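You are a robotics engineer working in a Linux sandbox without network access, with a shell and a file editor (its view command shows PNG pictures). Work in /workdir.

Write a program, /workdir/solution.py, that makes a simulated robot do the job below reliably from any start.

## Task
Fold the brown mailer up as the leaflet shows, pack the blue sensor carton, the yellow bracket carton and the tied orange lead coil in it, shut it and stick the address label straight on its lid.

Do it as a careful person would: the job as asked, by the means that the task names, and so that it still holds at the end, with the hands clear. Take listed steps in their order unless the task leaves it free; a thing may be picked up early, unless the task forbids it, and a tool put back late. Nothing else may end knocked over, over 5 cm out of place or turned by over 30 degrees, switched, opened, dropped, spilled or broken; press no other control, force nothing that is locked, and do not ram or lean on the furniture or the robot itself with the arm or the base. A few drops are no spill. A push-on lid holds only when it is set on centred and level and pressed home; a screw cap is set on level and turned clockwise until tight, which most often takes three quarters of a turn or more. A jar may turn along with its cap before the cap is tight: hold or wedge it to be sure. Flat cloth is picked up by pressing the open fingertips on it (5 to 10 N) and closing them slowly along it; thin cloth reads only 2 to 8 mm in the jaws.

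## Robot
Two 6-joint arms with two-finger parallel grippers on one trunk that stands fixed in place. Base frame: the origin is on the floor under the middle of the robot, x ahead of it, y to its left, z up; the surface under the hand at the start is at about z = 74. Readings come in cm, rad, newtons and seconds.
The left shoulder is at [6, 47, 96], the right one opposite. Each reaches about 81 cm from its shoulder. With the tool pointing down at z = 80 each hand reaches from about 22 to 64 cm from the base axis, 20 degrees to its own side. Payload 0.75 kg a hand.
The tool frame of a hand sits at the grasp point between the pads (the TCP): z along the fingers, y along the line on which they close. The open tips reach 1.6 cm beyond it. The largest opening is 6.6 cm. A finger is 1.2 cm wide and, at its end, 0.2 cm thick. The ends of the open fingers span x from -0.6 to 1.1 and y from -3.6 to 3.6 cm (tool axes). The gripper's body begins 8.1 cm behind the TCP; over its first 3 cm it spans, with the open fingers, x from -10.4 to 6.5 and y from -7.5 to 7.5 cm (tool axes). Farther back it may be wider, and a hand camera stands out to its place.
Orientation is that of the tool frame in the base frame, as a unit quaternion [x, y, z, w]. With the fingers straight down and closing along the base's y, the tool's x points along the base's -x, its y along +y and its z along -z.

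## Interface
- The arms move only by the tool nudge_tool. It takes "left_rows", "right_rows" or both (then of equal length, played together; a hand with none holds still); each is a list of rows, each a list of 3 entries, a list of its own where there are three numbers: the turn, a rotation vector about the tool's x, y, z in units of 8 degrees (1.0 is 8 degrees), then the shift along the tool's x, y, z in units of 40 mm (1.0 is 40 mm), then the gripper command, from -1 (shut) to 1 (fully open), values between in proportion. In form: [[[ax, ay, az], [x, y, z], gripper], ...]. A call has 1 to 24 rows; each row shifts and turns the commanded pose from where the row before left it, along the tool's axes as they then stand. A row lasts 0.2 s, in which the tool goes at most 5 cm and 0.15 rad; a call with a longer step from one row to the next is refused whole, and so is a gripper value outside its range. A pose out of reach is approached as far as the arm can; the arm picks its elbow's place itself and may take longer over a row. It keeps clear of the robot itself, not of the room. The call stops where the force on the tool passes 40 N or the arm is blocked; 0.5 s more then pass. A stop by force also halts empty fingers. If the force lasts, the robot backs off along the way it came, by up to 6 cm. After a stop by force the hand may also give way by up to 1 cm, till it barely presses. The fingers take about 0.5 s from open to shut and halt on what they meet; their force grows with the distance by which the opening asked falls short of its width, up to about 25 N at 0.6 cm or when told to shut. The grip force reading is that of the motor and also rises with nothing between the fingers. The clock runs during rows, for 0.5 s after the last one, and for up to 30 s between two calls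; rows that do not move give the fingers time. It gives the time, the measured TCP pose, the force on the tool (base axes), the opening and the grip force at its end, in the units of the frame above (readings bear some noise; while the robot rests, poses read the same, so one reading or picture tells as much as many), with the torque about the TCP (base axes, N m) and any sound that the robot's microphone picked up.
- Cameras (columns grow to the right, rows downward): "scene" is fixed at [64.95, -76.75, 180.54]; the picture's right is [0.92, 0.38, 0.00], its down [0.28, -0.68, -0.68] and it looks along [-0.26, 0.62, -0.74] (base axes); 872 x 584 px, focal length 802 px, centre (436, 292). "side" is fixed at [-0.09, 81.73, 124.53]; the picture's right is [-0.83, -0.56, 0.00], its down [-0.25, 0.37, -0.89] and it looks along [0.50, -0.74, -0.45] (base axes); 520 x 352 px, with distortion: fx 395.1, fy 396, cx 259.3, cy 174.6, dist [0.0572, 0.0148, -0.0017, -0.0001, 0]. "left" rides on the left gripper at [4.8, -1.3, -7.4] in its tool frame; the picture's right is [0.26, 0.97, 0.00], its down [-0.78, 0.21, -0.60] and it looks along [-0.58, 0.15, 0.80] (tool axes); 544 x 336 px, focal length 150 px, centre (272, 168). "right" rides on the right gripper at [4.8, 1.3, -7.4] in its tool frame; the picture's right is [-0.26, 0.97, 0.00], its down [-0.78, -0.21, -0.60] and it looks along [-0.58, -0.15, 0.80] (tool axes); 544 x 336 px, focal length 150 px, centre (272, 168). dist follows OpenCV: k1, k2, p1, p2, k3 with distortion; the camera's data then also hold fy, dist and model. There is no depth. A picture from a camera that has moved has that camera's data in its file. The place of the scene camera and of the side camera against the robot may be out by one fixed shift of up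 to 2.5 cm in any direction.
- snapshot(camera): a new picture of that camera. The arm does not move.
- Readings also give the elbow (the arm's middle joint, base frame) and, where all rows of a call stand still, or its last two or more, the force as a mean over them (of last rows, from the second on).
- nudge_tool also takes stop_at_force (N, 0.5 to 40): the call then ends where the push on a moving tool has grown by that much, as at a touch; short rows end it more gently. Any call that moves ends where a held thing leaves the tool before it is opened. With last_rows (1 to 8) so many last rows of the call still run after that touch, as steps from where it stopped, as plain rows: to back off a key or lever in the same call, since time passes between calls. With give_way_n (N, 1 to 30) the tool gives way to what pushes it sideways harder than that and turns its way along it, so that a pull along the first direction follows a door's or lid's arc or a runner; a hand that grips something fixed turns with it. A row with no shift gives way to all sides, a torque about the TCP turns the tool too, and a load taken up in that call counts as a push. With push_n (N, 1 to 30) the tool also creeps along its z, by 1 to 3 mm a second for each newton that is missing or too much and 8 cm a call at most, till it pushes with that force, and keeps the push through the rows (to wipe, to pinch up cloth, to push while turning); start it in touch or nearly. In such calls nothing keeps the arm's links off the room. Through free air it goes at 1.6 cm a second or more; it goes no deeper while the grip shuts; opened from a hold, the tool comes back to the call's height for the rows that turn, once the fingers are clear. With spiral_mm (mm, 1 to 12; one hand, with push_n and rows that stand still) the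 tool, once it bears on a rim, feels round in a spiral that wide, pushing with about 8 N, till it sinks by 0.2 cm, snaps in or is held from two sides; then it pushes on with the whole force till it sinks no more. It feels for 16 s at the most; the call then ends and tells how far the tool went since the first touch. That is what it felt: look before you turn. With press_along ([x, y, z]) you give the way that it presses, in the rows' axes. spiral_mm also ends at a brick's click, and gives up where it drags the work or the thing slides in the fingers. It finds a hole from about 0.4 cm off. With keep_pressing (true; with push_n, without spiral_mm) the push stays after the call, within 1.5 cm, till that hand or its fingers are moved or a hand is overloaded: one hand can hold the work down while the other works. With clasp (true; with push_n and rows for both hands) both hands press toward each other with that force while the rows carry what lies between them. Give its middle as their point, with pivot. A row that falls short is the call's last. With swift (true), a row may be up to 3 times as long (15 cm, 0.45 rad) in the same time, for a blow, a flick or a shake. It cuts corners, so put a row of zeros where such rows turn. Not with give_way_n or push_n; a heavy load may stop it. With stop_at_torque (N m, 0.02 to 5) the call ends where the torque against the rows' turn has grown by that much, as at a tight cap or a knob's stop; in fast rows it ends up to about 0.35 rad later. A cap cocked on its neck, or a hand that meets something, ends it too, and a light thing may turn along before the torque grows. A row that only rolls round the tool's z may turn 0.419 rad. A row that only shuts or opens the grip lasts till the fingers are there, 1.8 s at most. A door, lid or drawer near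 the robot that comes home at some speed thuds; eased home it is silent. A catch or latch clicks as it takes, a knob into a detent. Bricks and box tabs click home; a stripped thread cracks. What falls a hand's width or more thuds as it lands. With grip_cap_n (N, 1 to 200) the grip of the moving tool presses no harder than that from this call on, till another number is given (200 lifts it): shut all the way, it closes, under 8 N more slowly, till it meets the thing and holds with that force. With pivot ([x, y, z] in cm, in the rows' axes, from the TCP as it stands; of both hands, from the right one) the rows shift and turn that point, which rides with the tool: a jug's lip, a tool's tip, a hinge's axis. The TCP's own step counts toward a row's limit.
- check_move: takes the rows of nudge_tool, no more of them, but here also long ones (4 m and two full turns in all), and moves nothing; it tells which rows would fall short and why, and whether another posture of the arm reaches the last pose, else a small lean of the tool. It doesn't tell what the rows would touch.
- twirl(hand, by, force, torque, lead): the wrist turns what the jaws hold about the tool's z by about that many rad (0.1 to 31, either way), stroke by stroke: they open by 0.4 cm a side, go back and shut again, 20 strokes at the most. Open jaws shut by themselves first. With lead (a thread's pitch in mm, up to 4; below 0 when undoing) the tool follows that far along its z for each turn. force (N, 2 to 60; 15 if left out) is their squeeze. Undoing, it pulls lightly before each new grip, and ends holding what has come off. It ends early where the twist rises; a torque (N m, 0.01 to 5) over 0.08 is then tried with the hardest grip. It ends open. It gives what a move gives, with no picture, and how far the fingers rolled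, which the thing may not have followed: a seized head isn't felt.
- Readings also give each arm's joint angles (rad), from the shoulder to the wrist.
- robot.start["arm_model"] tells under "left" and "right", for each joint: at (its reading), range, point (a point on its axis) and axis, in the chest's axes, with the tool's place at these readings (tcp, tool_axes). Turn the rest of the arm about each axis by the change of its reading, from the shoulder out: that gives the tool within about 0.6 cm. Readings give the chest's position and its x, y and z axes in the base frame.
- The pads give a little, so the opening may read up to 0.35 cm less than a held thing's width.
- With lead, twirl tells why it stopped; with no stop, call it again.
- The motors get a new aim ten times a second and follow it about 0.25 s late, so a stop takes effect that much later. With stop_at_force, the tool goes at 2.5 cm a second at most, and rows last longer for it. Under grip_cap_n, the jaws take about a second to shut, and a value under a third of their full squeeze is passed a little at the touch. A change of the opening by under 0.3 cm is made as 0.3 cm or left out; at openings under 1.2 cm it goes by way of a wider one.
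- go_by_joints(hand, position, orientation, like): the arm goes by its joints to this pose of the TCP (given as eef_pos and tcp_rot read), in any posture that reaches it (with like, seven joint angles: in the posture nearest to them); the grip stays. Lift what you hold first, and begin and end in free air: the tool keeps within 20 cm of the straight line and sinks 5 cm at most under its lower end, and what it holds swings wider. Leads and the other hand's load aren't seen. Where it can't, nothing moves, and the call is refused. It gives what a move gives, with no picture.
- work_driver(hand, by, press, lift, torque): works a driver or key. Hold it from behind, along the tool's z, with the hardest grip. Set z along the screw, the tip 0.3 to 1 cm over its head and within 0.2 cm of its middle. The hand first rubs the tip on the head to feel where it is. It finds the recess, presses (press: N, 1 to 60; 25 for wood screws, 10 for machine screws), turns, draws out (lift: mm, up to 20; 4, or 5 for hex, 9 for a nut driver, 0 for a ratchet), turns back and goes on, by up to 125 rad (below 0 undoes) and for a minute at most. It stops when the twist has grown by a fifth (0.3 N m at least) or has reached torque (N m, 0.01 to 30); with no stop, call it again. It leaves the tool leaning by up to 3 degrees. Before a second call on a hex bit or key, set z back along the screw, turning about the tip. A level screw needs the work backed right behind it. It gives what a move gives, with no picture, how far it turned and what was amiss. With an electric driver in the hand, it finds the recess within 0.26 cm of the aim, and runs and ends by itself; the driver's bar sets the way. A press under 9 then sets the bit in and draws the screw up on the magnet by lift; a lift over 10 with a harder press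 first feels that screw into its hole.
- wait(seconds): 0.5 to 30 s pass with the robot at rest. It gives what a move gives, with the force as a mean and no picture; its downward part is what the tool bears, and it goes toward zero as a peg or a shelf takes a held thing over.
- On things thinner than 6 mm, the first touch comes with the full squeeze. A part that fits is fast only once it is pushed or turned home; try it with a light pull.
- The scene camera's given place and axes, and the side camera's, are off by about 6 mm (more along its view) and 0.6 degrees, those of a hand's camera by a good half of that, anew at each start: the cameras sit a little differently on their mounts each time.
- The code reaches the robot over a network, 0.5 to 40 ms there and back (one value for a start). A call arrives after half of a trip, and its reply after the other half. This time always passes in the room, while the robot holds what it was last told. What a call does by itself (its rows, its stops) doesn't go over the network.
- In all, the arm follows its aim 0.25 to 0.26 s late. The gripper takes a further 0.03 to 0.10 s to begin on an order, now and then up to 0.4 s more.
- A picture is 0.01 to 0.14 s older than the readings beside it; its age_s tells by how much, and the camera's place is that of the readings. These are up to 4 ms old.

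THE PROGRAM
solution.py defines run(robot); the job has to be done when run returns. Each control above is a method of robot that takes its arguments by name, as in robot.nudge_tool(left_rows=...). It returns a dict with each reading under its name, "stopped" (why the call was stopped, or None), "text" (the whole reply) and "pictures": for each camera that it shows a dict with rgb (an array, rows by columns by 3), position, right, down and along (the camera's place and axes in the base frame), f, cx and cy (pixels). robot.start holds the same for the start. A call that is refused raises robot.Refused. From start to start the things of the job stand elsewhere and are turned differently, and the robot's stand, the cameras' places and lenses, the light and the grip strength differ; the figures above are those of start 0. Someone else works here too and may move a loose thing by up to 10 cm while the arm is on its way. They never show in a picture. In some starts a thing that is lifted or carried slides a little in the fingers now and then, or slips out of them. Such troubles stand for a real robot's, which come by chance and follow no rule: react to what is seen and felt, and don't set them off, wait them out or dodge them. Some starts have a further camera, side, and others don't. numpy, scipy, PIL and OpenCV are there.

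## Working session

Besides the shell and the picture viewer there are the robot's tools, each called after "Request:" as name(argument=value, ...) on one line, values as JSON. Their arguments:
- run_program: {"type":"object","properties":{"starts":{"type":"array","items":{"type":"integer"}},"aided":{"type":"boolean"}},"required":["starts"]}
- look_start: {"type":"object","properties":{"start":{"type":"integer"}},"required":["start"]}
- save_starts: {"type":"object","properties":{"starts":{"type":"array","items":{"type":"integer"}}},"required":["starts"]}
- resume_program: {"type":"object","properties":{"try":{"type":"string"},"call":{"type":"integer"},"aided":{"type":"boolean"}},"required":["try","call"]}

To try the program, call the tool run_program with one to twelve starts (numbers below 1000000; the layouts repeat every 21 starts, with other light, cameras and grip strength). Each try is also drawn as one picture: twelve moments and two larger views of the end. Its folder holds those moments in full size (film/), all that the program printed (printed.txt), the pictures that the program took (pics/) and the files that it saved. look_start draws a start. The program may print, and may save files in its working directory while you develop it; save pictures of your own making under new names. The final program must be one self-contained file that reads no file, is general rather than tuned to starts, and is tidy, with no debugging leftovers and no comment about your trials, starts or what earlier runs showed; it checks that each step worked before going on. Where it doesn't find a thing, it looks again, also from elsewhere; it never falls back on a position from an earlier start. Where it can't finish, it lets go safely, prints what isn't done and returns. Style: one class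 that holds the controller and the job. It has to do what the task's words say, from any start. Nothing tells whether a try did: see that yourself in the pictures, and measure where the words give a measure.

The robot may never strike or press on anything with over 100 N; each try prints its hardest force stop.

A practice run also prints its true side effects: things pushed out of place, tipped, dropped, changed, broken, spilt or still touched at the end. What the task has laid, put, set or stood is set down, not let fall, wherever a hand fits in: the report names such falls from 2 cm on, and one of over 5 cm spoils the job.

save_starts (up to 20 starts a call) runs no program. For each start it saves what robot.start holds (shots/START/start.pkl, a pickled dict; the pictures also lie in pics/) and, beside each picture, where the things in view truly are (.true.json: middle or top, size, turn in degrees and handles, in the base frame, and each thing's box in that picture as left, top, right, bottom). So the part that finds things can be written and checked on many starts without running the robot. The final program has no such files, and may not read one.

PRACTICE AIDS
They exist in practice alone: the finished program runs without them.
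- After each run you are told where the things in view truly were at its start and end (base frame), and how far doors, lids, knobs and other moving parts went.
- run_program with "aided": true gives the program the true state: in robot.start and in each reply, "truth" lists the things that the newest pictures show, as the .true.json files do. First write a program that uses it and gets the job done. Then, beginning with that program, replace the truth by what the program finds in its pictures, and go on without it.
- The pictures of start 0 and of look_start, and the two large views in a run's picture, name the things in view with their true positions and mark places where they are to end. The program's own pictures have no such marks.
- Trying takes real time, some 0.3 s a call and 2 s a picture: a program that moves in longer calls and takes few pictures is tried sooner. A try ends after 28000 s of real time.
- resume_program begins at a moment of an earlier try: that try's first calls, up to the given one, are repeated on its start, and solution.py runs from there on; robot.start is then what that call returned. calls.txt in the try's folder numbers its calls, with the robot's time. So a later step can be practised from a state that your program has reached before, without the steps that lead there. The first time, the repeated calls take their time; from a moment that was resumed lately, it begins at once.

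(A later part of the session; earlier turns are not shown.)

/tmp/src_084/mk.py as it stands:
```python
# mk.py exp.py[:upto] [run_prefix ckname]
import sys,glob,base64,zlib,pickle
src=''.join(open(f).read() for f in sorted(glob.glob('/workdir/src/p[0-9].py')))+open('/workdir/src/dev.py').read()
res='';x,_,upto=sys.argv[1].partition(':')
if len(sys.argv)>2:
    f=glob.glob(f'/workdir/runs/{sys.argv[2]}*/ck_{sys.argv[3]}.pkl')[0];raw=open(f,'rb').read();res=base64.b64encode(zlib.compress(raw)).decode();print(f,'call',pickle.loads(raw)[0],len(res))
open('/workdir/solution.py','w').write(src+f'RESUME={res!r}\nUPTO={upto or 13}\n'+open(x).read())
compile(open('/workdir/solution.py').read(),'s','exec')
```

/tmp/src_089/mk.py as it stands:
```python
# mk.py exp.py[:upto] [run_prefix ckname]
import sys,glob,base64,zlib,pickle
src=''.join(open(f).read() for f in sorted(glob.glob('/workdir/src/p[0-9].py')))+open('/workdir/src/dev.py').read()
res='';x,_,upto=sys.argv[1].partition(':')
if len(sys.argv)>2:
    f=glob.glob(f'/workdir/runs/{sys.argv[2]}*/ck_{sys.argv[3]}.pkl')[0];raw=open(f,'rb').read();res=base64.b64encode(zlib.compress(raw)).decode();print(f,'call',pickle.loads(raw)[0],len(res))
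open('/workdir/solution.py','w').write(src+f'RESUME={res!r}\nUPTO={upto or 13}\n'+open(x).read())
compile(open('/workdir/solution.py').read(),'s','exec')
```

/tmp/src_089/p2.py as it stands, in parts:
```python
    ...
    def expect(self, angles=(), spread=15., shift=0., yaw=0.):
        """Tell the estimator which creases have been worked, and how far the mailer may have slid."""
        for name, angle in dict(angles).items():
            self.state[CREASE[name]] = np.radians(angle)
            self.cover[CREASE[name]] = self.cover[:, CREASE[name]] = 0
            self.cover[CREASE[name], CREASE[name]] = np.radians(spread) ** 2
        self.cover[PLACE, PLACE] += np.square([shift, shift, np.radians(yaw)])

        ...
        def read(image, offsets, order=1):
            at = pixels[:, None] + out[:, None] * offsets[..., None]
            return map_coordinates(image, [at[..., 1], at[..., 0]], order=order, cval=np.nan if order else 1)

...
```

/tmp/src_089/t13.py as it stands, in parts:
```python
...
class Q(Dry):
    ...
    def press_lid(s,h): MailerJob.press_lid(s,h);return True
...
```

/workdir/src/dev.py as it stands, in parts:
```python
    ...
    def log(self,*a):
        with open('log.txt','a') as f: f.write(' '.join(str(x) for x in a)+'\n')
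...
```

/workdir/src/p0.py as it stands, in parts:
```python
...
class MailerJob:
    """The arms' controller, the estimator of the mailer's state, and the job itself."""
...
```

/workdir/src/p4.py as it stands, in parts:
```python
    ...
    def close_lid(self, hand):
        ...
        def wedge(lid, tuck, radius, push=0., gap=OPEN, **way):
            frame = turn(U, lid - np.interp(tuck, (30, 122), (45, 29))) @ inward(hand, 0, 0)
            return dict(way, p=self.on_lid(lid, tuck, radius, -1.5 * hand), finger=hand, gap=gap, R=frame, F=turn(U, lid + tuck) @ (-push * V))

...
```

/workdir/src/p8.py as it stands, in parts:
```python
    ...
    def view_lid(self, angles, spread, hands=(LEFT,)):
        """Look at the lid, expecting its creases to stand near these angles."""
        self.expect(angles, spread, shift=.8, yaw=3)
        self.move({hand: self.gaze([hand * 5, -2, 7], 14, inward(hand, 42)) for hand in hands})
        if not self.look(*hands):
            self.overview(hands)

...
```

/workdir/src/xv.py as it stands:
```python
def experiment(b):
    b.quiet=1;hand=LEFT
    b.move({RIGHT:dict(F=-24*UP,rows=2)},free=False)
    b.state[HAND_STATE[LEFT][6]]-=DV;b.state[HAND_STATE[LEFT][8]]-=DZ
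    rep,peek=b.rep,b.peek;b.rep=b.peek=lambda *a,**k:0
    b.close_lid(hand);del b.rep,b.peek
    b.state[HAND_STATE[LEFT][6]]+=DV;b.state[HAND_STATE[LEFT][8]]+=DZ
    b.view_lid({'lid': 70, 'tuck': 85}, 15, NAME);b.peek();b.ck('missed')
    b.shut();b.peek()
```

Request:
resume_program(try="090_start51", call=420, aided=true)

```text
start 51: the program ran to its end; ended at 1012 s after 199 calls; force stops 0; side effects: none; picture: runs/108_start51/film.png
truly, at the start (base frame, cm): brown mailer middle [32.3, -4.0, 74.1], turned -114.0 degrees; blue sensor carton middle [31.6, 21.5, 74.9], turned -28.0 degrees; brown mailer inside top [32.6, -4.2, 74.3], turned -114.0 degrees; yellow bracket carton middle [51.6, 22.8, 74.9], turned 116.0 degrees; tied orange lead coil middle [28.8, 35.4, 74.8], turned -8.0 degrees; address label middle [42.0, -32.5, 81.5], turned -91.0 degrees; brown mailer front wall middle [24.5, -0.6, 74.1], turned to 0.0 degrees (shut 90.0, open 0.0); brown mailer right front ear middle [19.9, -11.1, 74.1], turned to -0.0 degrees (shut 90.0, open 0.0); brown mailer right outer wall middle [27.3, -15.2, 74.1], turned to -0.0 degrees (shut 90.0, open 0.0); brown mailer back wall middle [40.1, -7.5, 74.1], turned to -0.0 degrees (shut 90.0, open 0.0); brown mailer right wall top middle [26.0, -18.2, 74.1], turned to 0.0 degrees (shut 90.0, open 0.0); brown mailer left front ear middle [29.2, 9.9, 74.1], turned to -0.0 degrees (shut 90.0, open 0.0); brown mailer left inner wall middle [39.8, 13.1, 74.1], turned to 0.0 degrees (shut 90.0, open 0.0); brown mailer left wall top middle [38.5, 10.2, 74.1], turned to 0.0 degrees (shut 90.0, open 0.0); brown mailer right back ear middle [35.4, -17.9, 74.1], turned to 0.0 degrees (shut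 90.0, open 0.0); brown mailer left outer wall middle [37.2, 7.2, 74.1], turned to -0.0 degrees (shut 90.0, open 0.0)
truly, at the end (base frame, cm): brown mailer middle [33.6, 5.3, 74.2], turned -109.0 degrees; brown mailer inside top [34.0, 5.2, 74.3], turned -109.0 degrees; yellow bracket carton middle [36.2, 5.4, 75.2], turned 158.0 degrees; tied orange lead coil middle [31.0, 0.7, 75.2], turned 124.0 degrees; address label middle [42.0, -32.5, 81.5], turned -91.0 degrees; brown mailer right wall top middle [30.7, -3.2, 79.9], turned to 94.9 degrees (shut 90.0, open 0.0); brown mailer left wall top middle [36.6, 13.9, 80.0], turned to 81.3 degrees (shut 90.0, open 0.0); brown mailer right lid wing middle [30.5, -2.3, 79.8], turned to 88.4 degrees (shut 90.0, open 0.0); brown mailer left lid wing middle [35.9, 13.3, 79.8], turned to 88.4 degrees (shut 90.0, open 0.0); brown mailer right outer wall middle [30.6, -3.5, 77.1], turned to 89.5 degrees (shut 90.0, open 0.0); brown mailer left outer wall middle [36.7, 14.2, 77.1], turned to 89.6 degrees (shut 90.0, open 0.0); brown mailer right inner wall middle [30.8, -2.8, 77.0], turned to 84.4 degrees (shut 90.0, open 0.0); brown mailer lid middle [33.9, 5.2, 81.8], turned to 69.4 degrees (shut 90.0, open 0.0); brown mailer tuck flap middle [26.7, 7.7, 84.2], turned to 5.2 degrees (shut 90.0, open 0.0); brown mailer front wall middle [28.3, 7.2, 77.0], turned to 90.5 degrees (shut 90.0, open 0.0); label feeder middle [46.3, -32.6, 77.7], turned -91.0 degrees
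truly, parts that move: brown mailer front wall turns from 90 (shut) to 0 (open) degrees: 0 at the start, 0 to 90.5 on the way, 90.5 at the end; brown mailer right front ear turns from 90 (shut) to 0 (open) degrees: -0 at the start, -0 to -0 on the way, -0 at the end; brown mailer right outer wall turns from 90 (shut) to 0 (open) degrees: -0 at the start, -0 to 90.5 on the way, 89.5 at the end; brown mailer back wall turns from 90 (shut) to 0 (open) degrees: -0 at the start, -0 to 91.3 on the way, 91.3 at the end; brown mailer right wall top turns from 90 (shut) to 0 (open) degrees: 0 at the start, 0 to 95.3 on the way, 94.9 at the end; brown mailer left front ear turns from 90 (shut) to 0 (open) degrees: -0 at the start, -0 to 89.5 on the way, 89.5 at the end; brown mailer left inner wall turns from 90 (shut) to 0 (open) degrees: 0 at the start, 0 to 98.6 on the way, 97.9 at the end; brown mailer left wall top turns from 90 (shut) to 0 (open) degrees: 0 at the start, 0 to 81.3 on the way, 81.3 at the end
```

```bash
d=$(ls -d /workdir/runs/* | tail -1); grep -E "look|==" $d/log.txt | sed -E 's/ (outer|ridge|inner|fear|bear)[LR]=[-0-9]+(\([-0-9]+\))?//g' | cut -c1-200; /workdir/W
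```

```text
 look pic88 l ok 313 0.50 [ 39.7   2.8 -89.6] err [0.9 0.8 0.4] front=89 back=89 lid=65(63) tuck=84(-5) wingL=90(88) wingR=90(88)
 look pic89 r ok 321 0.50 [ 39.7   2.8 -89.2] err [0.9 0.8 0.8] front=89(90) back=89 lid=65(63) tuck=46(-5) wingL=90(88) wingR=90(88)
== ck missed 442 t=775
 look pic91 r ok 319 0.50 [ 39.7   2.8 -89.1] err [0.9 0.8 0.9] front=89(90) back=90 lid=65(63) tuck=43(-5) wingL=90(88) wingR=90(88)
== ck lowered 444 t=777
 look pic94 l ok 302 0.50 [ 39.9   3.7 -90.3] err [0.9 0.6 0.7] front=89(90) back=90 lid=54(51) tuck=42(-5) wingL=90(88) wingR=90(90)
== ck wings 456 t=795
 look pic104 l ok 312 0.50 [ 38.3   3.6 -92.4] err [0.9 0.8 0.6] front=89(90) back=90(91) lid=71(69) tuck=85(5) wingL=90(88) wingR=90(88)
 look pic105 r ok 308 0.50 [ 38.3   3.5 -91.9] err [0.9 0.7 1.1] front=89(90) back=90(91) lid=71(69) tuck=85(5) wingL=90(88) wingR=90(88)
 look pic107 l ok 322 0.50 [ 38.2   3.4 -92.3] err [0.8 0.5 0.7] front=89(90) back=90 lid=70(69) tuck=14(1) wingL=90(88) wingR=90(88)
 look pic108 r ok 325 0.50 [ 38.3   3.6 -92.1] err [0.9 0.7 0.9] front=89(90) back=90 lid=71(69) wingL=90(88) wingR=90(88)
 look pic110 r ok 296 0.50 [ 38.3   3.6 -92. ] err [0.9 0.7 1. ] front=89(90) back=90 lid=71(69) wingL=90(88) wingR=90(88)
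== ck lowered2 490 t=838
 look pic113 l ok 319 0.50 [ 39.    4.5 -94.3] err [1.  0.6 0.7] front=89(90) back=90 lid=54(52) tuck=-3(-5) wingL=90(88) wingR=90(89)
== ck wings2 502 t=858
 look pic123 l ok 303 0.50 [ 36.8   4.5 -98. ] err [ 1.   0.8 -0. ] front=89(90) back=90(91) lid=72(69) tuck=85(-0) wingL=90(88) wingR=90(88)
 look pic124 r ok 321 0.75 [ 36.8   4.4 -97.6] err [1.  0.7 0.4] front=89(90) back=90(91) lid=72(69) tuck=85(-0) wingL=90(88) wingR=90(88)
 look pic126 l ok 318 0.50 [ 36.7   4.5 -98.1] err [0.9 0.7 0.9] front=89(90) back=90 lid=71(69) tuck=73(-0) wingL=90(88) wingR=90(88)
 look pic127 r ok 335 0.50 [ 36.7   4.5 -98. ] err [0.9 0.7 1. ] front=89(90) back=90 lid=71(69) wingL=90(88) wingR=90(88)
 look pic129 r ok 328 0.50 [ 36.7   4.5 -98. ] err [0.9 0.7 1. ] front=89(90) back=90 lid=71(69) wingL=90(88) wingR=90(88)
== ck lowered22 536 t=900
 look pic132 l ok 342 0.75 [  37.5    5.3 -102.3] err [ 0.9  0.6 -0.3] front=89(90) back=90 lid=55(53) tuck=-3(-5) wingL=90(88) wingR=90(91)
== ck wings22 548 t=920
 look pic142 l ok 316 0.50 [  35.3    5.3 -104.1] err [ 1.1  0.7 -0.1] front=89 back=90(91) lid=71(69) tuck=85(-1) wingL=90(88) wingR=90(88)
 look pic143 r ok 306 0.50 [  35.3    5.3 -103.7] err [1.1 0.7 0.3] front=89 back=90(91) lid=71(69) tuck=85(-1) wingL=90(88) wingR=90(88)
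 look pic145 l ok 334 0.50 [  35.1    5.2 -103.9] err [0.9 0.6 0.1] front=89(90) back=90 lid=70(69) tuck=20(-1) wingL=90(88) wingR=90(88)
 look pic146 r ok 328 0.50 [  35.1    5.3 -103.9] err [0.9 0.7 0.1] front=89(90) back=90 lid=71(69) wingL=90(88) wingR=90(88)
 look pic148 r ok 326 0.50 [  35.1    5.3 -103.9] err [0.9 0.7 0.1] front=89(90) back=90 lid=71(69) wingL=90(88) wingR=90(88)
== ck lowered222 582 t=963
 look pic151 l ok 314 0.50 [  35.8    5.9 -106. ] err [ 0.9  0.4 -0. ] front=89(90) back=90(91) lid=54(53) tuck=-7(-5) wingL=90(88) wingR=90(89)
== ck wings222 594 t=983
 look pic161 l ok 310 0.50 [  34.6    6.  -108.7] err [1.  0.7 0.3] front=89 back=90(91) lid=71(69) tuck=85(5) wingL=90(88) wingR=90(88)
 look pic162 r ok 319 0.50 [  34.5    5.9 -108.5] err [0.9 0.6 0.5] front=89 back=90(91) lid=71(69) tuck=85(5) wingL=90(88) wingR=90(88)
/workdir/runs/108_start51
 | !!! 424 stopped in row 8 (left hand): the held thing left the tool; the commanded pose is now the measured one {}
 | !!! 427 stopped in row 3 (left hand): the held thing left the tool; the commanded pose is now the measured one {}
 | !!! 429 stopped in row 2 (left hand): the held thing left the tool; the commanded pose is now the measured one {}
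 |    took over 1 None [-0.39 -0.36 -1.53]
 |    took over -1 None [-0.05  0.31 -1.8 ]
 | TRUE [38.8, 2.0] -90.0  lid=63 tuck=-5
land r tip [7.3 0.9 5.9] err [-0.1 -0.1  0.4] F [ 3. -2.  7.] gap 6.53 0.0
pinned r tip [7.2 0.9 5.9] err [-0.1  0.  -0.2] F [ 6. -8. 32.] gap 4.8 0.1 | TRUE [38.9, 3.0] -90.0  lid=63 tuck=-5
lifted l tip [-5.9 -4.6 12.3] err [ 0.3 -0.7 -0.3] F [-0. -1. -6.] gap 6.4 2.3 | lifted TRUE [39.0, 3.0] -90.0  lid=51 tuck=-5
swept l tip [ 1.1 -2.4  8.1] err [-0.5  1.   0.1] F [-5. -4.  1.] gap 6.36 0.0 | swept TRUE [39.1, 3.1] -91.0  lid=76 tuck=5
formed l tip [ 1.2 -2.8  8.4] err [-0.4  0.7  0.2] F [ 5.  3. -1.] gap 4.36 0.0 | formed TRUE [39.1, 3.1] -91.0  lid=76 tuck=5
wedge [ 0.  -0.8 -2.4] l tip [ 1.3 -3.1  8. ] err [-0.3  0.5  0.2] F [6. 4. 0.] gap 4.03 0.0 | TRUE [39.1, 3.1] -91.0  lid=76 tuck=5
wedge [ 0.  -1.2 -3. ] l tip [ 1.4 -3.4  7.6] err [-0.1  0.3  0.3] F [3. 4. 2.] gap 3.67 0.2 | TRUE [39.1, 3.1] -91.0  lid=79 tuck=5
wedge [ 0. -1. -3.] l tip [ 1.6 -3.9  6.8] err [ 0.1 -0.1  0. ] F [0. 2. 4.] gap 3.32 0.0 | TRUE [39.1, 3.1] -91.0  lid=84 tuck=5
wedge [ 0.  -0.8 -2.8] l tip [ 1.6 -4.   6.3] err [ 0.1 -0.1 -0. ] F [1. 2. 3.] gap 3.34 0.1 | TRUE [39.1, 3.1] -91.0  lid=87 tuck=5
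wedge [ 0.  -0.5 -3.6] l tip [ 1.7 -4.   6.2] err [ 0.2 -0.1  0.3] F [-2. -1.  8.] gap 3.32 0.0 | TRUE [39.1, 3.1] -91.0  lid=88
wedge [ 0.  -0.4 -5.6] l tip [ 1.9 -4.   6.1] err [ 0.4 -0.1  0.8] F [-3. -2. 11.] gap 3.28 0.1 | TRUE [39.1, 3.1] -91.0  lid=88
down l tip [ 1.9 -2.3  6.5] err [-0.  -0.2  0.2] F [-2.  1.  9.] gap 6.03 0.1 | down TRUE [37.5, 2.8] -93.0 tilt 3 lid=87 tuck=18
 | TRUE [37.4, 2.8] -93.0  lid=69 tuck=5
pressed l tip [ 0.2 -3.4  6.4] err [0.2 0.  0.2] F [1. 2. 7.] gap 0.0 21.7 | TRUE [37.4, 2.9] -93.0  lid=69
land r tip [7.3 1.  5.9] err [-0.2 -0.   0.3] F [ 4. -4.  7.] gap 6.51 0.0
pinned r tip [7.1 1.  5.9] err [-0.2  0.   0.1] F [ 3. -5. 31.] gap 5.28 0.1 | TRUE [37.5, 3.8] -93.0  lid=68
lifted l tip [-6.2 -4.2 13. ] err [ 0.  -0.6 -0.4] F [ 0. -2. -7.] gap 6.6 0.0 | lifted TRUE [37.9, 3.9] -95.0 tilt 2 lid=52 tuck=-10
swept l tip [ 0.9 -2.4  8. ] err [-0.6  1.1  0.1] F [-5. -3.  0.] gap 6.6 0.1 | swept TRUE [38.0, 3.9] -95.0  lid=77 tuck=5
formed l tip [ 1.1 -2.7  8.2] err [-0.4  0.8  0. ] F [ 5.  4. -2.] gap 4.36 0.1 | formed TRUE [38.0, 3.9] -95.0  lid=76 tuck=5
wedge [ 0.  -0.7 -2.3] l tip [ 1.3 -3.1  7.9] err [-0.2  0.5  0.1] F [4. 5. 1.] gap 4.0 0.2 | TRUE [38.0, 3.9] -95.0  lid=77 tuck=5
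wedge [ 0. -1. -2.] l tip [ 1.5 -3.6  7.2] err [-0.   0.1 -0.1] F [-1.  2.  3.] gap 3.56 0.0 | TRUE [38.0, 3.9] -95.0  lid=81 tuck=5
wedge [ 0. -1. -2.] l tip [ 1.7 -3.8  6.8] err [ 0.2  0.  -0. ] F [0. 2. 3.] gap 3.26 0.1 | TRUE [38.0, 3.9] -95.0  lid=84 tuck=5
wedge [ 0.  -0.9 -2.1] l tip [ 1.7 -3.9  6.4] err [ 0.2 -0.   0.1] F [0. 1. 4.] gap 3.26 0.0 | TRUE [38.0, 3.9] -95.0  lid=87 tuck=5
wedge [ 0.  -0.9 -3. ] l tip [ 1.7 -3.9  6.2] err [ 0.2 -0.   0.4] F [-3. -1.  6.] gap 3.21 0.1 | TRUE [38.0, 3.9] -95.0  lid=88 tuck=2
wedge [ 0.  -1.1 -5. ] l tip [ 2.  -3.8  6.1] err [0.5 0.1 0.8] F [-3. -2. 12.] gap 3.17 0.1 | TRUE [38.0, 3.9] -95.0  lid=88
down l tip [ 1.8 -1.7  6.8] err [-0.2  0.4  0.5] F [-3.  1. 16.] gap 5.96 0.0 | down TRUE [35.9, 3.7] -98.0  lid=88
 | TRUE [35.8, 3.7] -98.0  lid=69
pressed l tip [ 0.2 -3.2  6.4] err [0.1 0.2 0.2] F [ 1.  1. 10.] gap 0.0 23.1 | TRUE [35.8, 3.8] -99.0  lid=69
land r tip [7.4 1.  5.8] err [-0.1  0.   0.3] F [ 4. -2.  5.] gap 6.56 0.0
pinned r tip [7.4 1.  5.9] err [-0.1 -0.   0.1] F [-2. -2. 30.] gap 5.26 0.1 | TRUE [36.0, 4.6] -99.0  lid=69
lifted l tip [-6.1 -3.8 13.4] err [ 0.1 -0.2  0. ] F [ 0. -1. -5.] gap 6.6 0.5 | lifted TRUE [36.6, 4.8] -102.0 tilt 4 lid=53 tuck=-6
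swept l tip [ 1.1 -2.6  7.7] err [-0.5  0.9 -0. ] F [-2. -2.  1.] gap 6.6 0.0 | swept TRUE [36.6, 4.6] -102.0 tilt 1 lid=80 tuck=5
formed l tip [ 1.4 -2.7  8.2] err [-0.2  0.8  0.2] F [ 4.  4. -1.] gap 4.4 0.1 | formed TRUE [36.6, 4.6] -102.0 tilt 1 lid=80 tuck=5
wedge [ 0.  -0.5 -2.2] l tip [ 1.5 -3.3  7.7] err [0.  0.4 0.1] F [ 3.  4. -0.] gap 4.07 0.0 | TRUE [36.6, 4.6] -102.0 tilt 1 lid=79 tuck=5
wedge [ 0.  -0.9 -2.7] l tip [ 1.6 -3.5  7.4] err [0.1 0.3 0.2] F [3. 5. 1.] gap 3.74 0.1 | TRUE [36.6, 4.6] -102.0 tilt 1 lid=81 tuck=5
wedge [ 0.  -1.1 -2.6] l tip [ 1.7 -3.7  6.7] err [ 0.2  0.  -0.1] F [0. 2. 2.] gap 3.08 0.1 | TRUE [36.5, 4.6] -102.0 tilt 1 lid=85 tuck=5
wedge [ 0.  -1.2 -2.6] l tip [ 1.8 -3.8  6.3] err [ 0.2  0.  -0. ] F [-1.  0.  4.] gap 3.08 0.0 | TRUE [36.5, 4.5] -102.0  lid=88 tuck=4
wedge [ 0.  -1.3 -3.5] l tip [ 1.8 -3.8  6.2] err [0.3 0.  0.3] F [-1. -1.  8.] gap 3.04 0.1 | TRUE [36.5, 4.5] -102.0  lid=88
wedge [ 0.  -1.6 -5.5] l tip [ 1.9 -3.7  6.1] err [0.4 0.2 0.8] F [-1.  1. 12.] gap 3.19 0.2 | TRUE [36.5, 4.5] -102.0  lid=88
down l tip [ 2.1 -1.6  6.8] err [0.1 0.3 0.5] F [-3. -0. 15.] gap 6.01 0.0 | down TRUE [34.2, 4.5] -104.0  lid=88
 | TRUE [34.2, 4.6] -104.0  lid=69
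pressed l tip [ 0.2 -3.1  6.4] err [0.2 0.2 0.2] F [ 0. -0. 12.] gap 0.0 22.7 | TRUE [34.2, 4.6] -104.0  lid=69
land r tip [7.3 0.8 5.9] err [-0.2 -0.2  0.3] F [ 4. -1.  7.] gap 6.49 0.1
pinned r tip [7.3 0.9 5.8] err [ 0.   0.  -0.2] F [-4. -1. 29.] gap 4.77 0.0 | TRUE [34.5, 5.5] -105.0  lid=69
lifted l tip [-6.1 -4.4 12.7] err [ 0.1 -0.7 -0.7] F [-0. -1. -8.] gap 6.6 0.6 | lifted TRUE [34.7, 5.5] -106.0 tilt 1 lid=52 tuck=-13
swept l tip [ 1.2 -2.9  8. ] err [-0.4  0.6  0.2] F [-4. -5.  1.] gap 6.6 0.1 | swept TRUE [34.9, 5.4] -106.0  lid=77 tuck=5
formed l tip [ 1.5 -2.9  8.2] err [-0.   0.6  0.2] F [ 4.  3. -2.] gap 4.42 0.2 | formed TRUE [34.9, 5.4] -106.0  lid=76 tuck=5
wedge [ 0.  -0.7 -2.3] l tip [ 1.6 -3.2  7.8] err [0.1 0.5 0.1] F [3. 4. 0.] gap 4.09 0.1 | TRUE [34.9, 5.4] -106.0  lid=78 tuck=5
wedge [ 0.  -0.7 -2.4] l tip [ 1.8 -3.7  7.3] err [0.2 0.1 0.1] F [ 3.  4. -0.] gap 3.76 0.0 | TRUE [34.9, 5.4] -106.0  lid=82 tuck=5
wedge [ 0.  -0.8 -2.3] l tip [ 1.8 -3.8  6.7] err [ 0.3  0.1 -0. ] F [0. 2. 3.] gap 3.34 0.0 | TRUE [34.8, 5.4] -106.0  lid=85 tuck=5
wedge [ 0.  -0.7 -2.5] l tip [ 1.8 -3.9  6.4] err [ 0.3 -0.   0.1] F [-1.  2.  3.] gap 3.34 0.0 | TRUE [34.8, 5.4] -106.0  lid=87 tuck=5
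wedge [ 0.  -0.6 -3.5] l tip [ 1.9 -4.   6.2] err [ 0.4 -0.1  0.4] F [-3. -3.  9.] gap 3.32 0.2 | TRUE [34.8, 5.4] -106.0  lid=88
wedge [ 0.  -0.8 -5.5] l tip [ 2.2 -3.8  6.2] err [0.6 0.1 0.8] F [-3. -2. 13.] gap 3.26 0.0 | TRUE [34.8, 5.4] -106.0  lid=88
down l tip [ 2.4 -1.8  6.6] err [0.2 0.1 0.2] F [-0.  0.  7.] gap 6.01 0.0 | down TRUE [33.6, 5.4] -109.0 tilt 2 lid=88 tuck=15
 | TRUE [33.6, 5.3] -109.0  lid=69 tuck=5
 | EXC File "solution.py", line 1820, in experiment File "solution.py", line 1669, in shut raise RuntimeError('the lid is not shut') RuntimeError: the lid is not shut
 | end t=1012 calls 619
```

```bash
cat > /workdir/W2 <<'E'
#!/bin/bash
d=$(ls -d /workdir/runs/* | tail -1); echo $d
grep -v -E "took|land|!!!|== " $d/log.txt | sed -E 's/ (outer|ridge|inner|fear|bear)[LR]=[-0-9]+(\([-0-9]+\))?//g; s/ (front|back)=[-0-9]+(\([-0-9]+\))?//g; s/^ +[0-9]+ t=[0-9]+ //; s/ #[0-9]+ pic[0-9]+ +//; s/ wing[LR]=(8[6-9]|9[0-9])(\([0-9]+\))?//g; s/ F \[.*//; s/ ok [0-9]+ [0-9.]+//' | awk '/ tip /{if(p)print p; p=$0; next}{print p " | " $0; p=""}END{if(p)print p}' | cut -c1-150 | awk '/^wedge/{n++; if(n%3)next}{print}' | head -${1:-50}
E
chmod +x /workdir/W2; /workdir/X xv.py "DV,DZ=-1.2,1.7" 090_start51 wings
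```

```text
/workdir/runs/090_start51/ck_wings.pkl call 420 28984
```

Request:
resume_program(try="090_start51", call=420, aided=true)

```text
start 51: the program ran to its end; ended at 834 s after 67 calls; force stops 0; side effects: none; picture: runs/109_start51/film.png
truly, at the start (base frame, cm): brown mailer middle [32.3, -4.0, 74.1], turned -114.0 degrees; blue sensor carton middle [31.6, 21.5, 74.9], turned -28.0 degrees; brown mailer inside top [32.6, -4.2, 74.3], turned -114.0 degrees; yellow bracket carton middle [51.6, 22.8, 74.9], turned 116.0 degrees; tied orange lead coil middle [28.8, 35.4, 74.8], turned -8.0 degrees; address label middle [42.0, -32.5, 81.5], turned -91.0 degrees; brown mailer front wall middle [24.5, -0.6, 74.1], turned to 0.0 degrees (shut 90.0, open 0.0); brown mailer right front ear middle [19.9, -11.1, 74.1], turned to -0.0 degrees (shut 90.0, open 0.0); brown mailer right outer wall middle [27.3, -15.2, 74.1], turned to -0.0 degrees (shut 90.0, open 0.0); brown mailer back wall middle [40.1, -7.5, 74.1], turned to -0.0 degrees (shut 90.0, open 0.0); brown mailer right wall top middle [26.0, -18.2, 74.1], turned to 0.0 degrees (shut 90.0, open 0.0); brown mailer left front ear middle [29.2, 9.9, 74.1], turned to -0.0 degrees (shut 90.0, open 0.0); brown mailer left inner wall middle [39.8, 13.1, 74.1], turned to 0.0 degrees (shut 90.0, open 0.0); brown mailer left wall top middle [38.5, 10.2, 74.1], turned to 0.0 degrees (shut 90.0, open 0.0); brown mailer right back ear middle [35.4, -17.9, 74.1], turned to 0.0 degrees (shut 90.0, open 0.0); brown mailer left outer wall middle [37.2, 7.2, 74.1], turned to -0.0 degrees (shut 90.0, open 0.0)
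truly, at the end (base frame, cm): brown mailer middle [41.7, 4.5, 74.2], turned -93.0 degrees; yellow bracket carton middle [43.7, 5.2, 75.2], turned 177.0 degrees; tied orange lead coil middle [40.1, -0.6, 75.2], turned 139.0 degrees; address label middle [42.0, -32.5, 81.5], turned -91.0 degrees; brown mailer left wall top middle [42.1, 13.5, 80.0], turned to 80.8 degrees (shut 90.0, open 0.0); brown mailer right wall top middle [41.2, -4.5, 79.9], turned to 94.9 degrees (shut 90.0, open 0.0); brown mailer right lid wing middle [41.2, -3.8, 77.7], turned to 88.6 degrees (shut 90.0, open 0.0); brown mailer left lid wing middle [42.1, 12.7, 77.7], turned to 88.9 degrees (shut 90.0, open 0.0); brown mailer right outer wall middle [41.2, -4.9, 77.1], turned to 89.6 degrees (shut 90.0, open 0.0); brown mailer left outer wall middle [42.1, 13.8, 77.1], turned to 89.6 degrees (shut 90.0, open 0.0); brown mailer left inner wall middle [42.1, 13.1, 77.2], turned to 98.4 degrees (shut 90.0, open 0.0); brown mailer right inner wall middle [41.2, -4.2, 77.0], turned to 84.7 degrees (shut 90.0, open 0.0); brown mailer lid middle [41.7, 4.5, 79.8], turned to 89.9 degrees (shut 90.0, open 0.0); brown mailer back wall middle [47.2, 4.2, 77.1], turned to 91.3 degrees (shut 90.0, open 0.0); brown mailer tuck flap middle [36.3, 4.8, 77.2], turned to 89.7 degrees (shut 90.0, open 0.0); brown mailer front wall middle [36.0, 4.8, 77.0], turned to 89.1 degrees (shut 90.0, open 0.0)
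truly, parts that move: brown mailer front wall turns from 90 (shut) to 0 (open) degrees: 0 at the start, 0 to 91.3 on the way, 89.1 at the end; brown mailer right front ear turns from 90 (shut) to 0 (open) degrees: -0 at the start, -0 to -0 on the way, -0 at the end; brown mailer right outer wall turns from 90 (shut) to 0 (open) degrees: -0 at the start, -0 to 90.5 on the way, 89.6 at the end; brown mailer back wall turns from 90 (shut) to 0 (open) degrees: -0 at the start, -0 to 91.3 on the way, 91.3 at the end; brown mailer right wall top turns from 90 (shut) to 0 (open) degrees: 0 at the start, 0 to 94.9 on the way, 94.9 at the end; brown mailer left front ear turns from 90 (shut) to 0 (open) degrees: -0 at the start, -0 to 89.5 on the way, 89.5 at the end; brown mailer left inner wall turns from 90 (shut) to 0 (open) degrees: 0 at the start, 0 to 98.6 on the way, 98.4 at the end; brown mailer left wall top turns from 90 (shut) to 0 (open) degrees: 0 at the start, 0 to 80.8 on the way, 80.8 at the end
```

```bash
/workdir/W2
```

```text
/workdir/runs/109_start51
 |  look pic88 l [ 42.1   4.1 -90.8] err [0.7 0.6 0.2] lid=62(60) tuck=54(54)
 |  look pic89 r [ 42.2   4.2 -90.5] err [0.8 0.7 0.5] lid=62(60) tuck=55(54)
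 | TRUE [41.4, 3.5] -91.0  lid=60 tuck=54
 |  look pic91 r [ 42.2   4.3 -90.4] err [0.8 0.8 0.6] lid=62(60) tuck=55(54)
pinned r tip [7.2 1.1 5.9] err [-0.3  0.1  0. ] | TRUE [41.5, 4.4] -91.0  lid=60 tuck=54
lifted l tip [-6.1 -4.5 11.9] err [ 0.1 -0.6 -0.4] | lifted TRUE [41.7, 4.5] -92.0 tilt 1 lid=50 tuck=36
 |  look pic94 l [ 42.6   5.2 -91.9] err [0.9 0.7 0.1] lid=52(50) tuck=44(43)
swept l tip [ 1.5 -3.3  8.5] err [-0.  -0.   0.2] | swept TRUE [41.8, 4.5] -92.0  lid=56 tuck=125
formed l tip [ 1.7 -3.4  8.6] err [0.1 0.  0.2] | formed TRUE [41.8, 4.5] -92.0  lid=55 tuck=122
wedge [ 0.   0.4 -1.7] l tip [ 1.7 -4.   6.9] err [ 0.2 -0.2 -0.1] | TRUE [41.8, 4.5] -92.0  lid=63 tuck=122
wedge [ 0.   0.1 -5.9] l tip [ 1.8 -3.6  6.1] err [0.3 0.3 0.8] | TRUE [41.8, 4.5] -92.0  lid=68 tuck=129
down l tip [ 1.7 -1.3  7. ] err [-0.1  0.4  0.5] | down TRUE [41.9, 4.3] -93.0  lid=81 tuck=98
 |  look pic104 l [ 42.7   5.2 -92.2] err [0.9 0.8 0.8] lid=84(82) tuck=89(97)
 |  look pic105 r [ 42.6   5.2 -92.3] err [0.8 0.8 0.7] lid=84(82) tuck=89(97)
 | TRUE [41.8, 4.4] -93.0  lid=82 tuck=97
pressed l tip [ 0.2 -3.7  6.2] err [ 0.2 -0.3 -0. ] |  look pic107 l [ 42.5   5.3 -92.1] err [0.8 0.8 0.9] lid=85(90) tuck=87(90)
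 |  look pic108 r [ 42.4   5.3 -92.3] err [0.7 0.8 0.7] lid=85(90) tuck=87(90)
 | TRUE [41.7, 4.5] -93.0  lid=90 tuck=90
 | TRUE [41.7, 4.5] -93.0  lid=90 tuck=90
 | end t=834 calls 487
```

```bash
cd /workdir/src; cp -r /workdir/src /tmp/src_109; python3 mk.py xj.py; cat xj.py; cat t13.py; cat dry.py | head -80
```

```text
def experiment(b,upto=UPTO):
    for i,(what,step) in list(enumerate(b.steps()))[getattr(b,'stage',0):upto]:
        b.log('##',i,what);b.quiet=i>9;step();b.stage=i+1;b.ck('s%d'%(i+1))
    if upto>12:
        for h in NAME: b.withdraw(h)
        b.log('DONE')
exec(open('/workdir/src/dry.py').read())
def truth(s):
    T={}
    for f in glob.glob(f'/workdir/shots/{s}/pics/*.true.json'):
        d=json.load(open(f));T.update({t['name']:t for t in d['things']})
    return T
class Q(Dry):
    quick=True
    def snap(s,h): return s.v0[h>0]
    def absorb(s,v): return True
    def sight_fingertips(s,v): pass
    def told(s,*a): pass
    def lab(s,*a): pass
    def rep(s,*a,**k): pass
    def measure_bench(s,v): MailerJob.measure_bench(s,s.v0)
    def plan(s,v): return MailerJob.plan(s,s.v0)
    def see_goods(s,v,n,l=0): return None if l else s.G[n]
    def find_blank(s,v): m=s.T['brown mailer'];return [*m['centre'][:2],np.radians(m['yaw'])]
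    def opening(s,h): return s.gap.get(h,6.6) or (.18,3.5,.9)[s.carry]
    carry=0
    def pick(s,n,a):
        s.carry=1;g=MailerJob.pick(s,n,a);s.grip=g;return g
    def release(s,n):
        own=s.mailer_frame()[1]@s.pose(LEFT)[1]@s.grip.T;s.G[n]=(s.world(s.tip(LEFT))-own@GOODS[n][1][0],own);s.out.append(n[0]+str(s.G[n][0][:2].round().astype(int)));MailerJob.release(s,n);s.carry=0
    def shove(s,n,g,f): MailerJob.shove(s,n,g,f);s.G[n]=s.goods[n];s.out.append('shove '+n[0])
    def label_attitude(s,*a): r=MailerJob.label_attitude(s,*a);s.out.append(str(r));return r
    def drag(s,*a): s.out.append('drag');MailerJob.drag(s,*a)
    def pinch_ear(s,e): MailerJob.pinch_ear(s,e);return 78 if e>0 else 88
    def roll_wall(s,h,p): s.carry=2;MailerJob.roll_wall(s,h,p);s.clicks=2;s.carry=0;return .9
    def sticks_out(s,*a): return False
    def press_lid(s,h): MailerJob.press_lid(s,h);return True
    def see_label(s,v,near,axes,w):
        if abs(near[2]-LABEL_Z)<.01: t=s.T['address label'];return np.array(t['centre']),turn(UP,t['yaw']+90)
        return near,axes
    def move(s,ways,step=3.,free=True,**o):
        if not s.quick: return Dry.move(s,ways,step,free)
        T={h:s.trace(h,w if isinstance(w,list) else [w],step) for h,w in ways.items()}
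        for h,t in T.items(): s.aim[h],s.gap[h],s.force[h]=t[-1]
        return True
a,z=map(int,sys.argv[2].split('-')) if len(sys.argv)>2 else (99,99)
for s in eval(sys.argv[1]):
    b=Q(Fake(pickle.load(open(f'/workdir/shots/{s}/start.pkl','rb'))));b.T=truth(s);b.out=[]
    b.v0=[b.prepare(h,dict(b.last['pictures'][NAME[h]])) for h in NAME]
    b.G={n:(np.array(t['centre']),turn(UP,t['yaw']-90)) for n in GOODS for k,t in b.T.items() if n in k}
    for i,(w,f) in enumerate(b.steps()):
        b.quick=not a<=i<=z
        try: f()
        except RuntimeError as e: b.out.append('FAIL '+w+' '+' '.join(re.findall(r'line \d+, in (\w+)',traceback.format_exc())[1:])+str(e));break
    print(s,b.bench_edge,round(b.leaflet),*b.out)
exec(open('/workdir/src/off.py').read())
import sys
from scipy.spatial import cKDTree
def box(x,y,s): 
    g=[np.linspace(a,b,int((b-a)/.8)+2) for a,b in(x,y,s)];P=np.array(np.meshgrid(*g)).reshape(3,-1).T;P[:,2]=1.6-P[:,2];return P
def hull(h,g):
    H=dict(rail=box((-2.2,3),(-7.5,7.5),(8.8,11.3)),cam=box((3,6.3),(h*1.3-2,h*1.3+2),(8.5,12.5)),d405=np.vstack([box((-11.5,-6.5),(-2.3,2.3),(11.2,15.5)),box((-6.5,-2),(-1.5,1.5),(11.2,14))]),wrist=box((-3,3),(-3,3),(11.3,24)))
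    H['finger']=np.vstack([box((-.3-.33*t,.85+.26*t),(g/2+.087*t,g/2+.2+.49*t),(s,s+.01))*[1,k,1] for k in(-1,1) for s in np.arange(0,8.8,.7) for t in[min(s,6.7)]])
    return H
class Dry(MailerJob):
    skip=()
    def log(s,*a):
        if str(a[0])=='SWEPT': s.out.append('SWEPT:'+sys._getframe(3).f_code.co_name+str(np.degrees(a[3]).round())+str(np.degrees(s.solve(a[1],a[2]['p']-TIP*a[2].get('R',s.pose(a[1],a[3])[1])[:,2],a[2].get('R',s.pose(a[1],a[3])[1]))).round()))
        if str(a[0])=='unreachable': print(a[0],a[1],a[2].get('p'),a[3],np.degrees(a[4]).round())
    def peek(s,*a): pass
    def ck(s,n): pass
    def true_state(s): return dict(centre=[0,0],yaw=0,tilt=0),{}
    def look(s,*h): return len(h)
    def joints(s,h): return s.aim[h] if h in s.aim else MailerJob.joints(s,h)
    def opening(s,h): return max(s.gap.get(h,6.6),.18)
    def land(s,h,p,finger=0): s.go(h,p,finger=finger)
    def cloud(s,h,q,g):
        p,R=s.pose(h,q);return {k:s.world(p+v@R.T) for k,v in hull(h,g).items()}
    def move(s,ways,step=3.,free=True,**o):
        T={h:s.trace(h,w if isinstance(w,list) else [w],step) for h,w in ways.items()};N=max(map(len,T.values()));worst={}
        pts={}
        for n,(F,sh) in s.panels(s.state).items():
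            O=np.array(PANELS[n][3],'f4');G=np.mgrid[O[:,0].min():O[:,0].max()+.01:.4,O[:,1].min():O[:,1].max()+.01:.4].reshape(2,-1).T
            G=G[[cv2.pointPolygonTest(O,(float(a),float(b)),False)>=0 for a,b in G]] if n not in CACHE else CACHE[n];CACHE[n]=G;pts[n]=cKDTree(G@F[:,:2].T+sh)
        def w(k,d): worst[k]=min(worst.get(k,9),d)
        for i in range(N):
            C={h:s.cloud(h,*(T[h][((i+1)*len(T[h])-1)//N][:2] if h in T else (s.aim[h],s.gap[h]))) for h in NAME}
            for h in T:
                q=T[h][((i+1)*len(T[h])-1)//N][0];mg=np.minimum(q-JOINT_LOW,JOINT_HIGH-q);w((NAME[h][0],'limit%d'%(mg.argmin()+1)),mg.min()*5);other=cKDTree(np.vstack(list(C[-h].values())))
                for k,P in C[h].items():
                    w((NAME[h][0],k,'hand'),other.query(P,distance_upper_bound=3)[0].min()-.5)
                    w((NAME[h][0],k,'plate'),np.maximum(P[:,0]-17.6,P[:,2]-83.3).min())
                    w((NAME[h][0],k,'block'),np.maximum(P[:,1]+25,P[:,2]-81.8).min())
                    if k!='finger': w((NAME[h][0],k,'table'),P[:,2].min()-74.3)
                    for n,t in pts.items():
                        if k!='finger' or (free and n not in('floor',) and t.data[:,2].max()>75): w((NAME[h][0],k,s.short(n)),t.query(P,distance_upper_bound=3)[0].min()-.4)
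        for h,t in T.items(): s.aim[h],s.gap[h],s.force[h]=t[-1]
        bad={' '.join(k):round(float(d),1) for k,d in worst.items() if d<.6}
        f=sys._getframe(1);names=[]
        while f and len(names)<3 and f.f_code.co_name!='<module>': names.append(f'{f.f_code.co_name}:{f.f_lineno}');f=f.f_back
        if bad and not names[0].startswith(('go','land','rise')): print('<'.join(names),bad)
        return True
CACHE={}
def dry(x,y,**ang):
    b=Dry(Fake(pickle.load(open('/workdir/shots/20/start.pkl','rb'))));b.state[PLACE]=[x,y,-np.pi/2]
    for h in NAME: b.aim[h]=b.solve(h,np.array([h*20,0,16.]),inward(h,35))
    return b
```

```bash
cd /workdir/src; cat off.py | head -30; python3 t13.py "[20]" 11-11 2>&1 | tail -20 | cut -c1-250
```

```text
import os,json,glob
os.chdir('/tmp');exec(open('/workdir/solution.py').read())
class Fake:
    def __init__(s,start): s.start=start;s.truth=[];s.n=0;s.pics=0
    def wait(s,**k): return s.start
    def snapshot(s,**k): return s.start
def job(s): return MailerJob(Fake(pickle.load(open(f'/workdir/shots/{s}/start.pkl','rb'))))
def pic(run,n):
    f=[x for x in sorted(glob.glob(f'/workdir/runs/{run}*/pics/*.png')) if '/000_' not in x][n-1];j=json.load(open(f[:-4]+'.json'));j['rgb']=cv2.imread(f)[...,::-1];return (-1 if 'left' in f else 1),j
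def load(run,name,start):
    b=job(start);b.__dict__.update(pickle.load(open(glob.glob(f'/workdir/runs/{run}*/ck_{name}.pkl')[0],'rb'))[2]);return b
move:36<close_lid:1010<shut:1658 {'l cam tuck': 0.6}
move:36<close_lid:1010<shut:1658 {'l rail tuck': 0.5, 'l cam tuck': 0.2}
move:36<close_lid:1010<shut:1658 {'l rail tuck': 0.2, 'l cam tuck': -0.1}
move:36<close_lid:1010<shut:1658 {'l rail tuck': -0.1, 'l cam tuck': 0.2}
move:36<rise:650<close_lid:1014 {'r finger lid': -0.3, 'r finger outerR': 0.1, 'r finger ridgeR': -0.1, 'r finger innerR': -0.1, 'r finger wingR': -0.3}
move:36<hand_over_tuck:1023<close_lid:1015 {'l rail lid': 0.0, 'l rail tuck': -0.3, 'l cam tuck': -0.4}
move:36<rise:650<hand_over_tuck:1026 {'l rail lid': 0.0, 'l rail tuck': -0.3, 'l cam tuck': -0.3, 'l finger lid': -0.3, 'l finger tuck': -0.3}
move:36<press_lid:1030<press_lid:31 {'l finger lid': -0.3, 'l finger tuck': 0.4}
move:36<rise:650<press_lid:1034 {'l finger lid': -0.3, 'l finger tuck': -0.3}
move:36<press_lid:1030<press_lid:31 {'l finger lid': -0.3, 'l finger tuck': 0.4}
move:36<rise:650<press_lid:1034 {'l finger lid': -0.3, 'l finger tuck': -0.3}
move:36<press_lid:1030<press_lid:31 {'l finger lid': -0.3, 'l finger tuck': 0.4}
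move:36<rise:650<press_lid:1034 {'l finger lid': -0.3, 'l finger tuck': -0.3}
move:36<press_lid:1030<press_lid:31 {'l finger lid': -0.3, 'l finger tuck': 0.4}
move:36<rise:650<press_lid:1034 {'l finger lid': -0.3, 'l finger tuck': -0.3}
move:36<press_lid:1030<press_lid:31 {'l finger lid': -0.3, 'l finger tuck': 0.4}
move:36<rise:650<press_lid:1034 {'l finger lid': -0.3, 'l finger tuck': -0.3}
move:36<press_lid:1030<press_lid:31 {'l finger lid': -0.3, 'l finger tuck': 0.4}
move:36<rise:650<press_lid:1034 {'l finger lid': -0.3, 'l finger tuck': -0.3}
20 22.8 66 b[39 48] y[50 48] drag b[40  8] y[41  3] o[38 -2] FAIL shut the lid the lid is not shut
```

```bash
cd /workdir/src; python3 - <<'E'
s=open('t13.py').read()
s=s.replace("    def press_lid(s,h): MailerJob.press_lid(s,h);return True","    def press_lid(s,h): MailerJob.press_lid(s,h);s.pressed=1;return True\n    pressed=0\n    def view_lid(s,a,*o):\n        MailerJob.view_lid(s,a,*o)\n        if s.pressed: s.expect({'lid':90},1)")
open('t13.py','w').write(s)
E
python3 t13.py "[20]" 11-11 2>&1 | grep -E "hand'|plate|limit|block|table|^20" | cut -c1-250; python3 t13.py "range(21)" | cut -c1-150
```

```text
move:40<enter_wings:926<ready_lid:1674 {'l rail hand': 0.0, 'r rail hand': 0.0, 'r rail tuck': -0.2}
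move:40<enter_wings:928<ready_lid:1674 {'l rail hand': 0.0, 'r rail hand': 0.0, 'r rail tuck': -0.2}
move:40<enter_wings:933<ready_lid:1674 {'r rail hand': -0.1}
move:40<close_lid:1001<shut:1658 {'l d405 hand': 0.2}
move:40<close_lid:1004<shut:1658 {'l d405 hand': 0.2}
20 22.8 66 b[39 48] y[50 48] drag b[40  8] y[41  3] o[38 -2] (34, 8)
0 21.0 62 o[42 48] drag drag drag b[40  8] y[41  3] o[38 -2] (55, 0)
1 19.5 64 b[41 48] o[52 48] y[45 58] drag b[40  8] y[41  3] o[38 -2] (55, 15)
2 17.5 64 y[39 49] b[41 60] o[33 66] drag b[40  8] y[41  3] o[38 -2] (37, 0)
3 21.5 63 b[44 48] y[34 48] o[46 58] drag drag b[40  8] y[41  3] o[38 -2] (43, 8)
4 19.5 66 o[42 48] b[33 54] y[42 59] drag drag b[40  8] y[41  3] o[38 -2] (31, 15)
5 26.5 72 y[44 48] o[34 48] drag drag b[40  8] y[41  3] o[38 -2] (55, 15)
6 19.0 68 o[39 48] b[43 58] y[33 56] drag b[40  8] y[41  3] o[38 -2] (43, 15)
7 22.5 68 b[45 48] y[35 48] o[47 58] drag b[40  8] y[41  3] o[38 -2] (55, 0)
8 27.5 72 b[39 48] y[39 58] o[48 48] drag drag drag b[40  8] y[41  3] o[38 -2] (55, 8)
9 21.5 64 o[39 48] y[47 55] b[35 58] drag b[40  8] y[41  3] o[38 -2] (55, 0)
10 20.0 66 y[42 48] o[44 58] drag drag drag b[40  8] y[41  3] o[38 -2] (28, -8)
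11 22.0 73 y[44 52] o[35 48] drag drag b[40  8] y[41  3] o[38 -2] (55, 0)
12 27.0 76 b[39 48] y[47 55] o[36 58] drag b[40  8] y[41  3] o[38 -2] (55, 8)
13 17.5 63 y[39 48] b[44 58] drag b[40  8] y[41  3] o[38 -2] (55, -8)
14 18.4 68 o[41 48] y[44 58] drag b[40  8] y[41  3] o[38 -2] (55, 15)
15 18.5 59 b[33 48] y[54 48] drag b[40  8] y[41  3] o[38 -2] (46, 0)
16 21.5 71 o[40 48] y[41 59] b[33 65] drag drag b[40  8] y[41  3] o[38 -2] (55, 0)
17 22.5 67 y[45 48] o[34 48] drag b[40  8] y[41  3] o[38 -2] (55, 8)
18 20.0 67 o[44 48] y[33 48] b[43 58] drag drag b[40  8] y[41  3] o[38 -2] (55, -8)
19 28.0 73 y[40 48] o[43 58] drag drag drag b[40  8] y[41  3] o[38 -2] (55, 0)
20 22.8 66 b[39 48] y[50 48] drag b[40  8] y[41  3] o[38 -2] (34, 8)
```

```bash
cd /workdir/src; sed -i 's/-1\.5 \* hand)/-.7 * hand)/g' p4.py; grep -n -- "-.7 \* hand" p4.py | cut -c1-120; python3 mk.py xj.py; python3 t13.py "[20]" 11-11 2>&1 | grep -E "close_lid.*hand'" | cut -c1-250; cat /workdir/S
```

```text
95:            return dict(way, p=self.on_lid(lid, tuck, radius, -.7 * hand), finger=hand, gap=gap, R=frame, F=turn(U, l
97:        self.move({hand: [dict(wedge(start, 30, 0), p=self.on_lid(start, 0, 5, -.7 * hand) + 4 * UP), wedge(start, 15
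move:40<close_lid:1001<shut:1658 {'l d405 hand': 0.3}
move:40<close_lid:1004<shut:1658 {'l d405 hand': 0.4}
#!/bin/bash
# summary of runs with prefix
for d in /workdir/runs/$1*; do echo "== $(basename $d) $(grep '^## ' $d/log.txt | tail -1) | $(grep -E '^end|^DONE' $d/log.txt | tr '\n' ' ') BAD=$(grep -c BAD $d/log.txt) stops=$(grep -c '!!!' $d/log.txt)"; grep -E '^EXC' $d/log.txt | sed -E 's/File "solution.py", line ([0-9]+), in /\1:/g' | cut -c1-260; done
```

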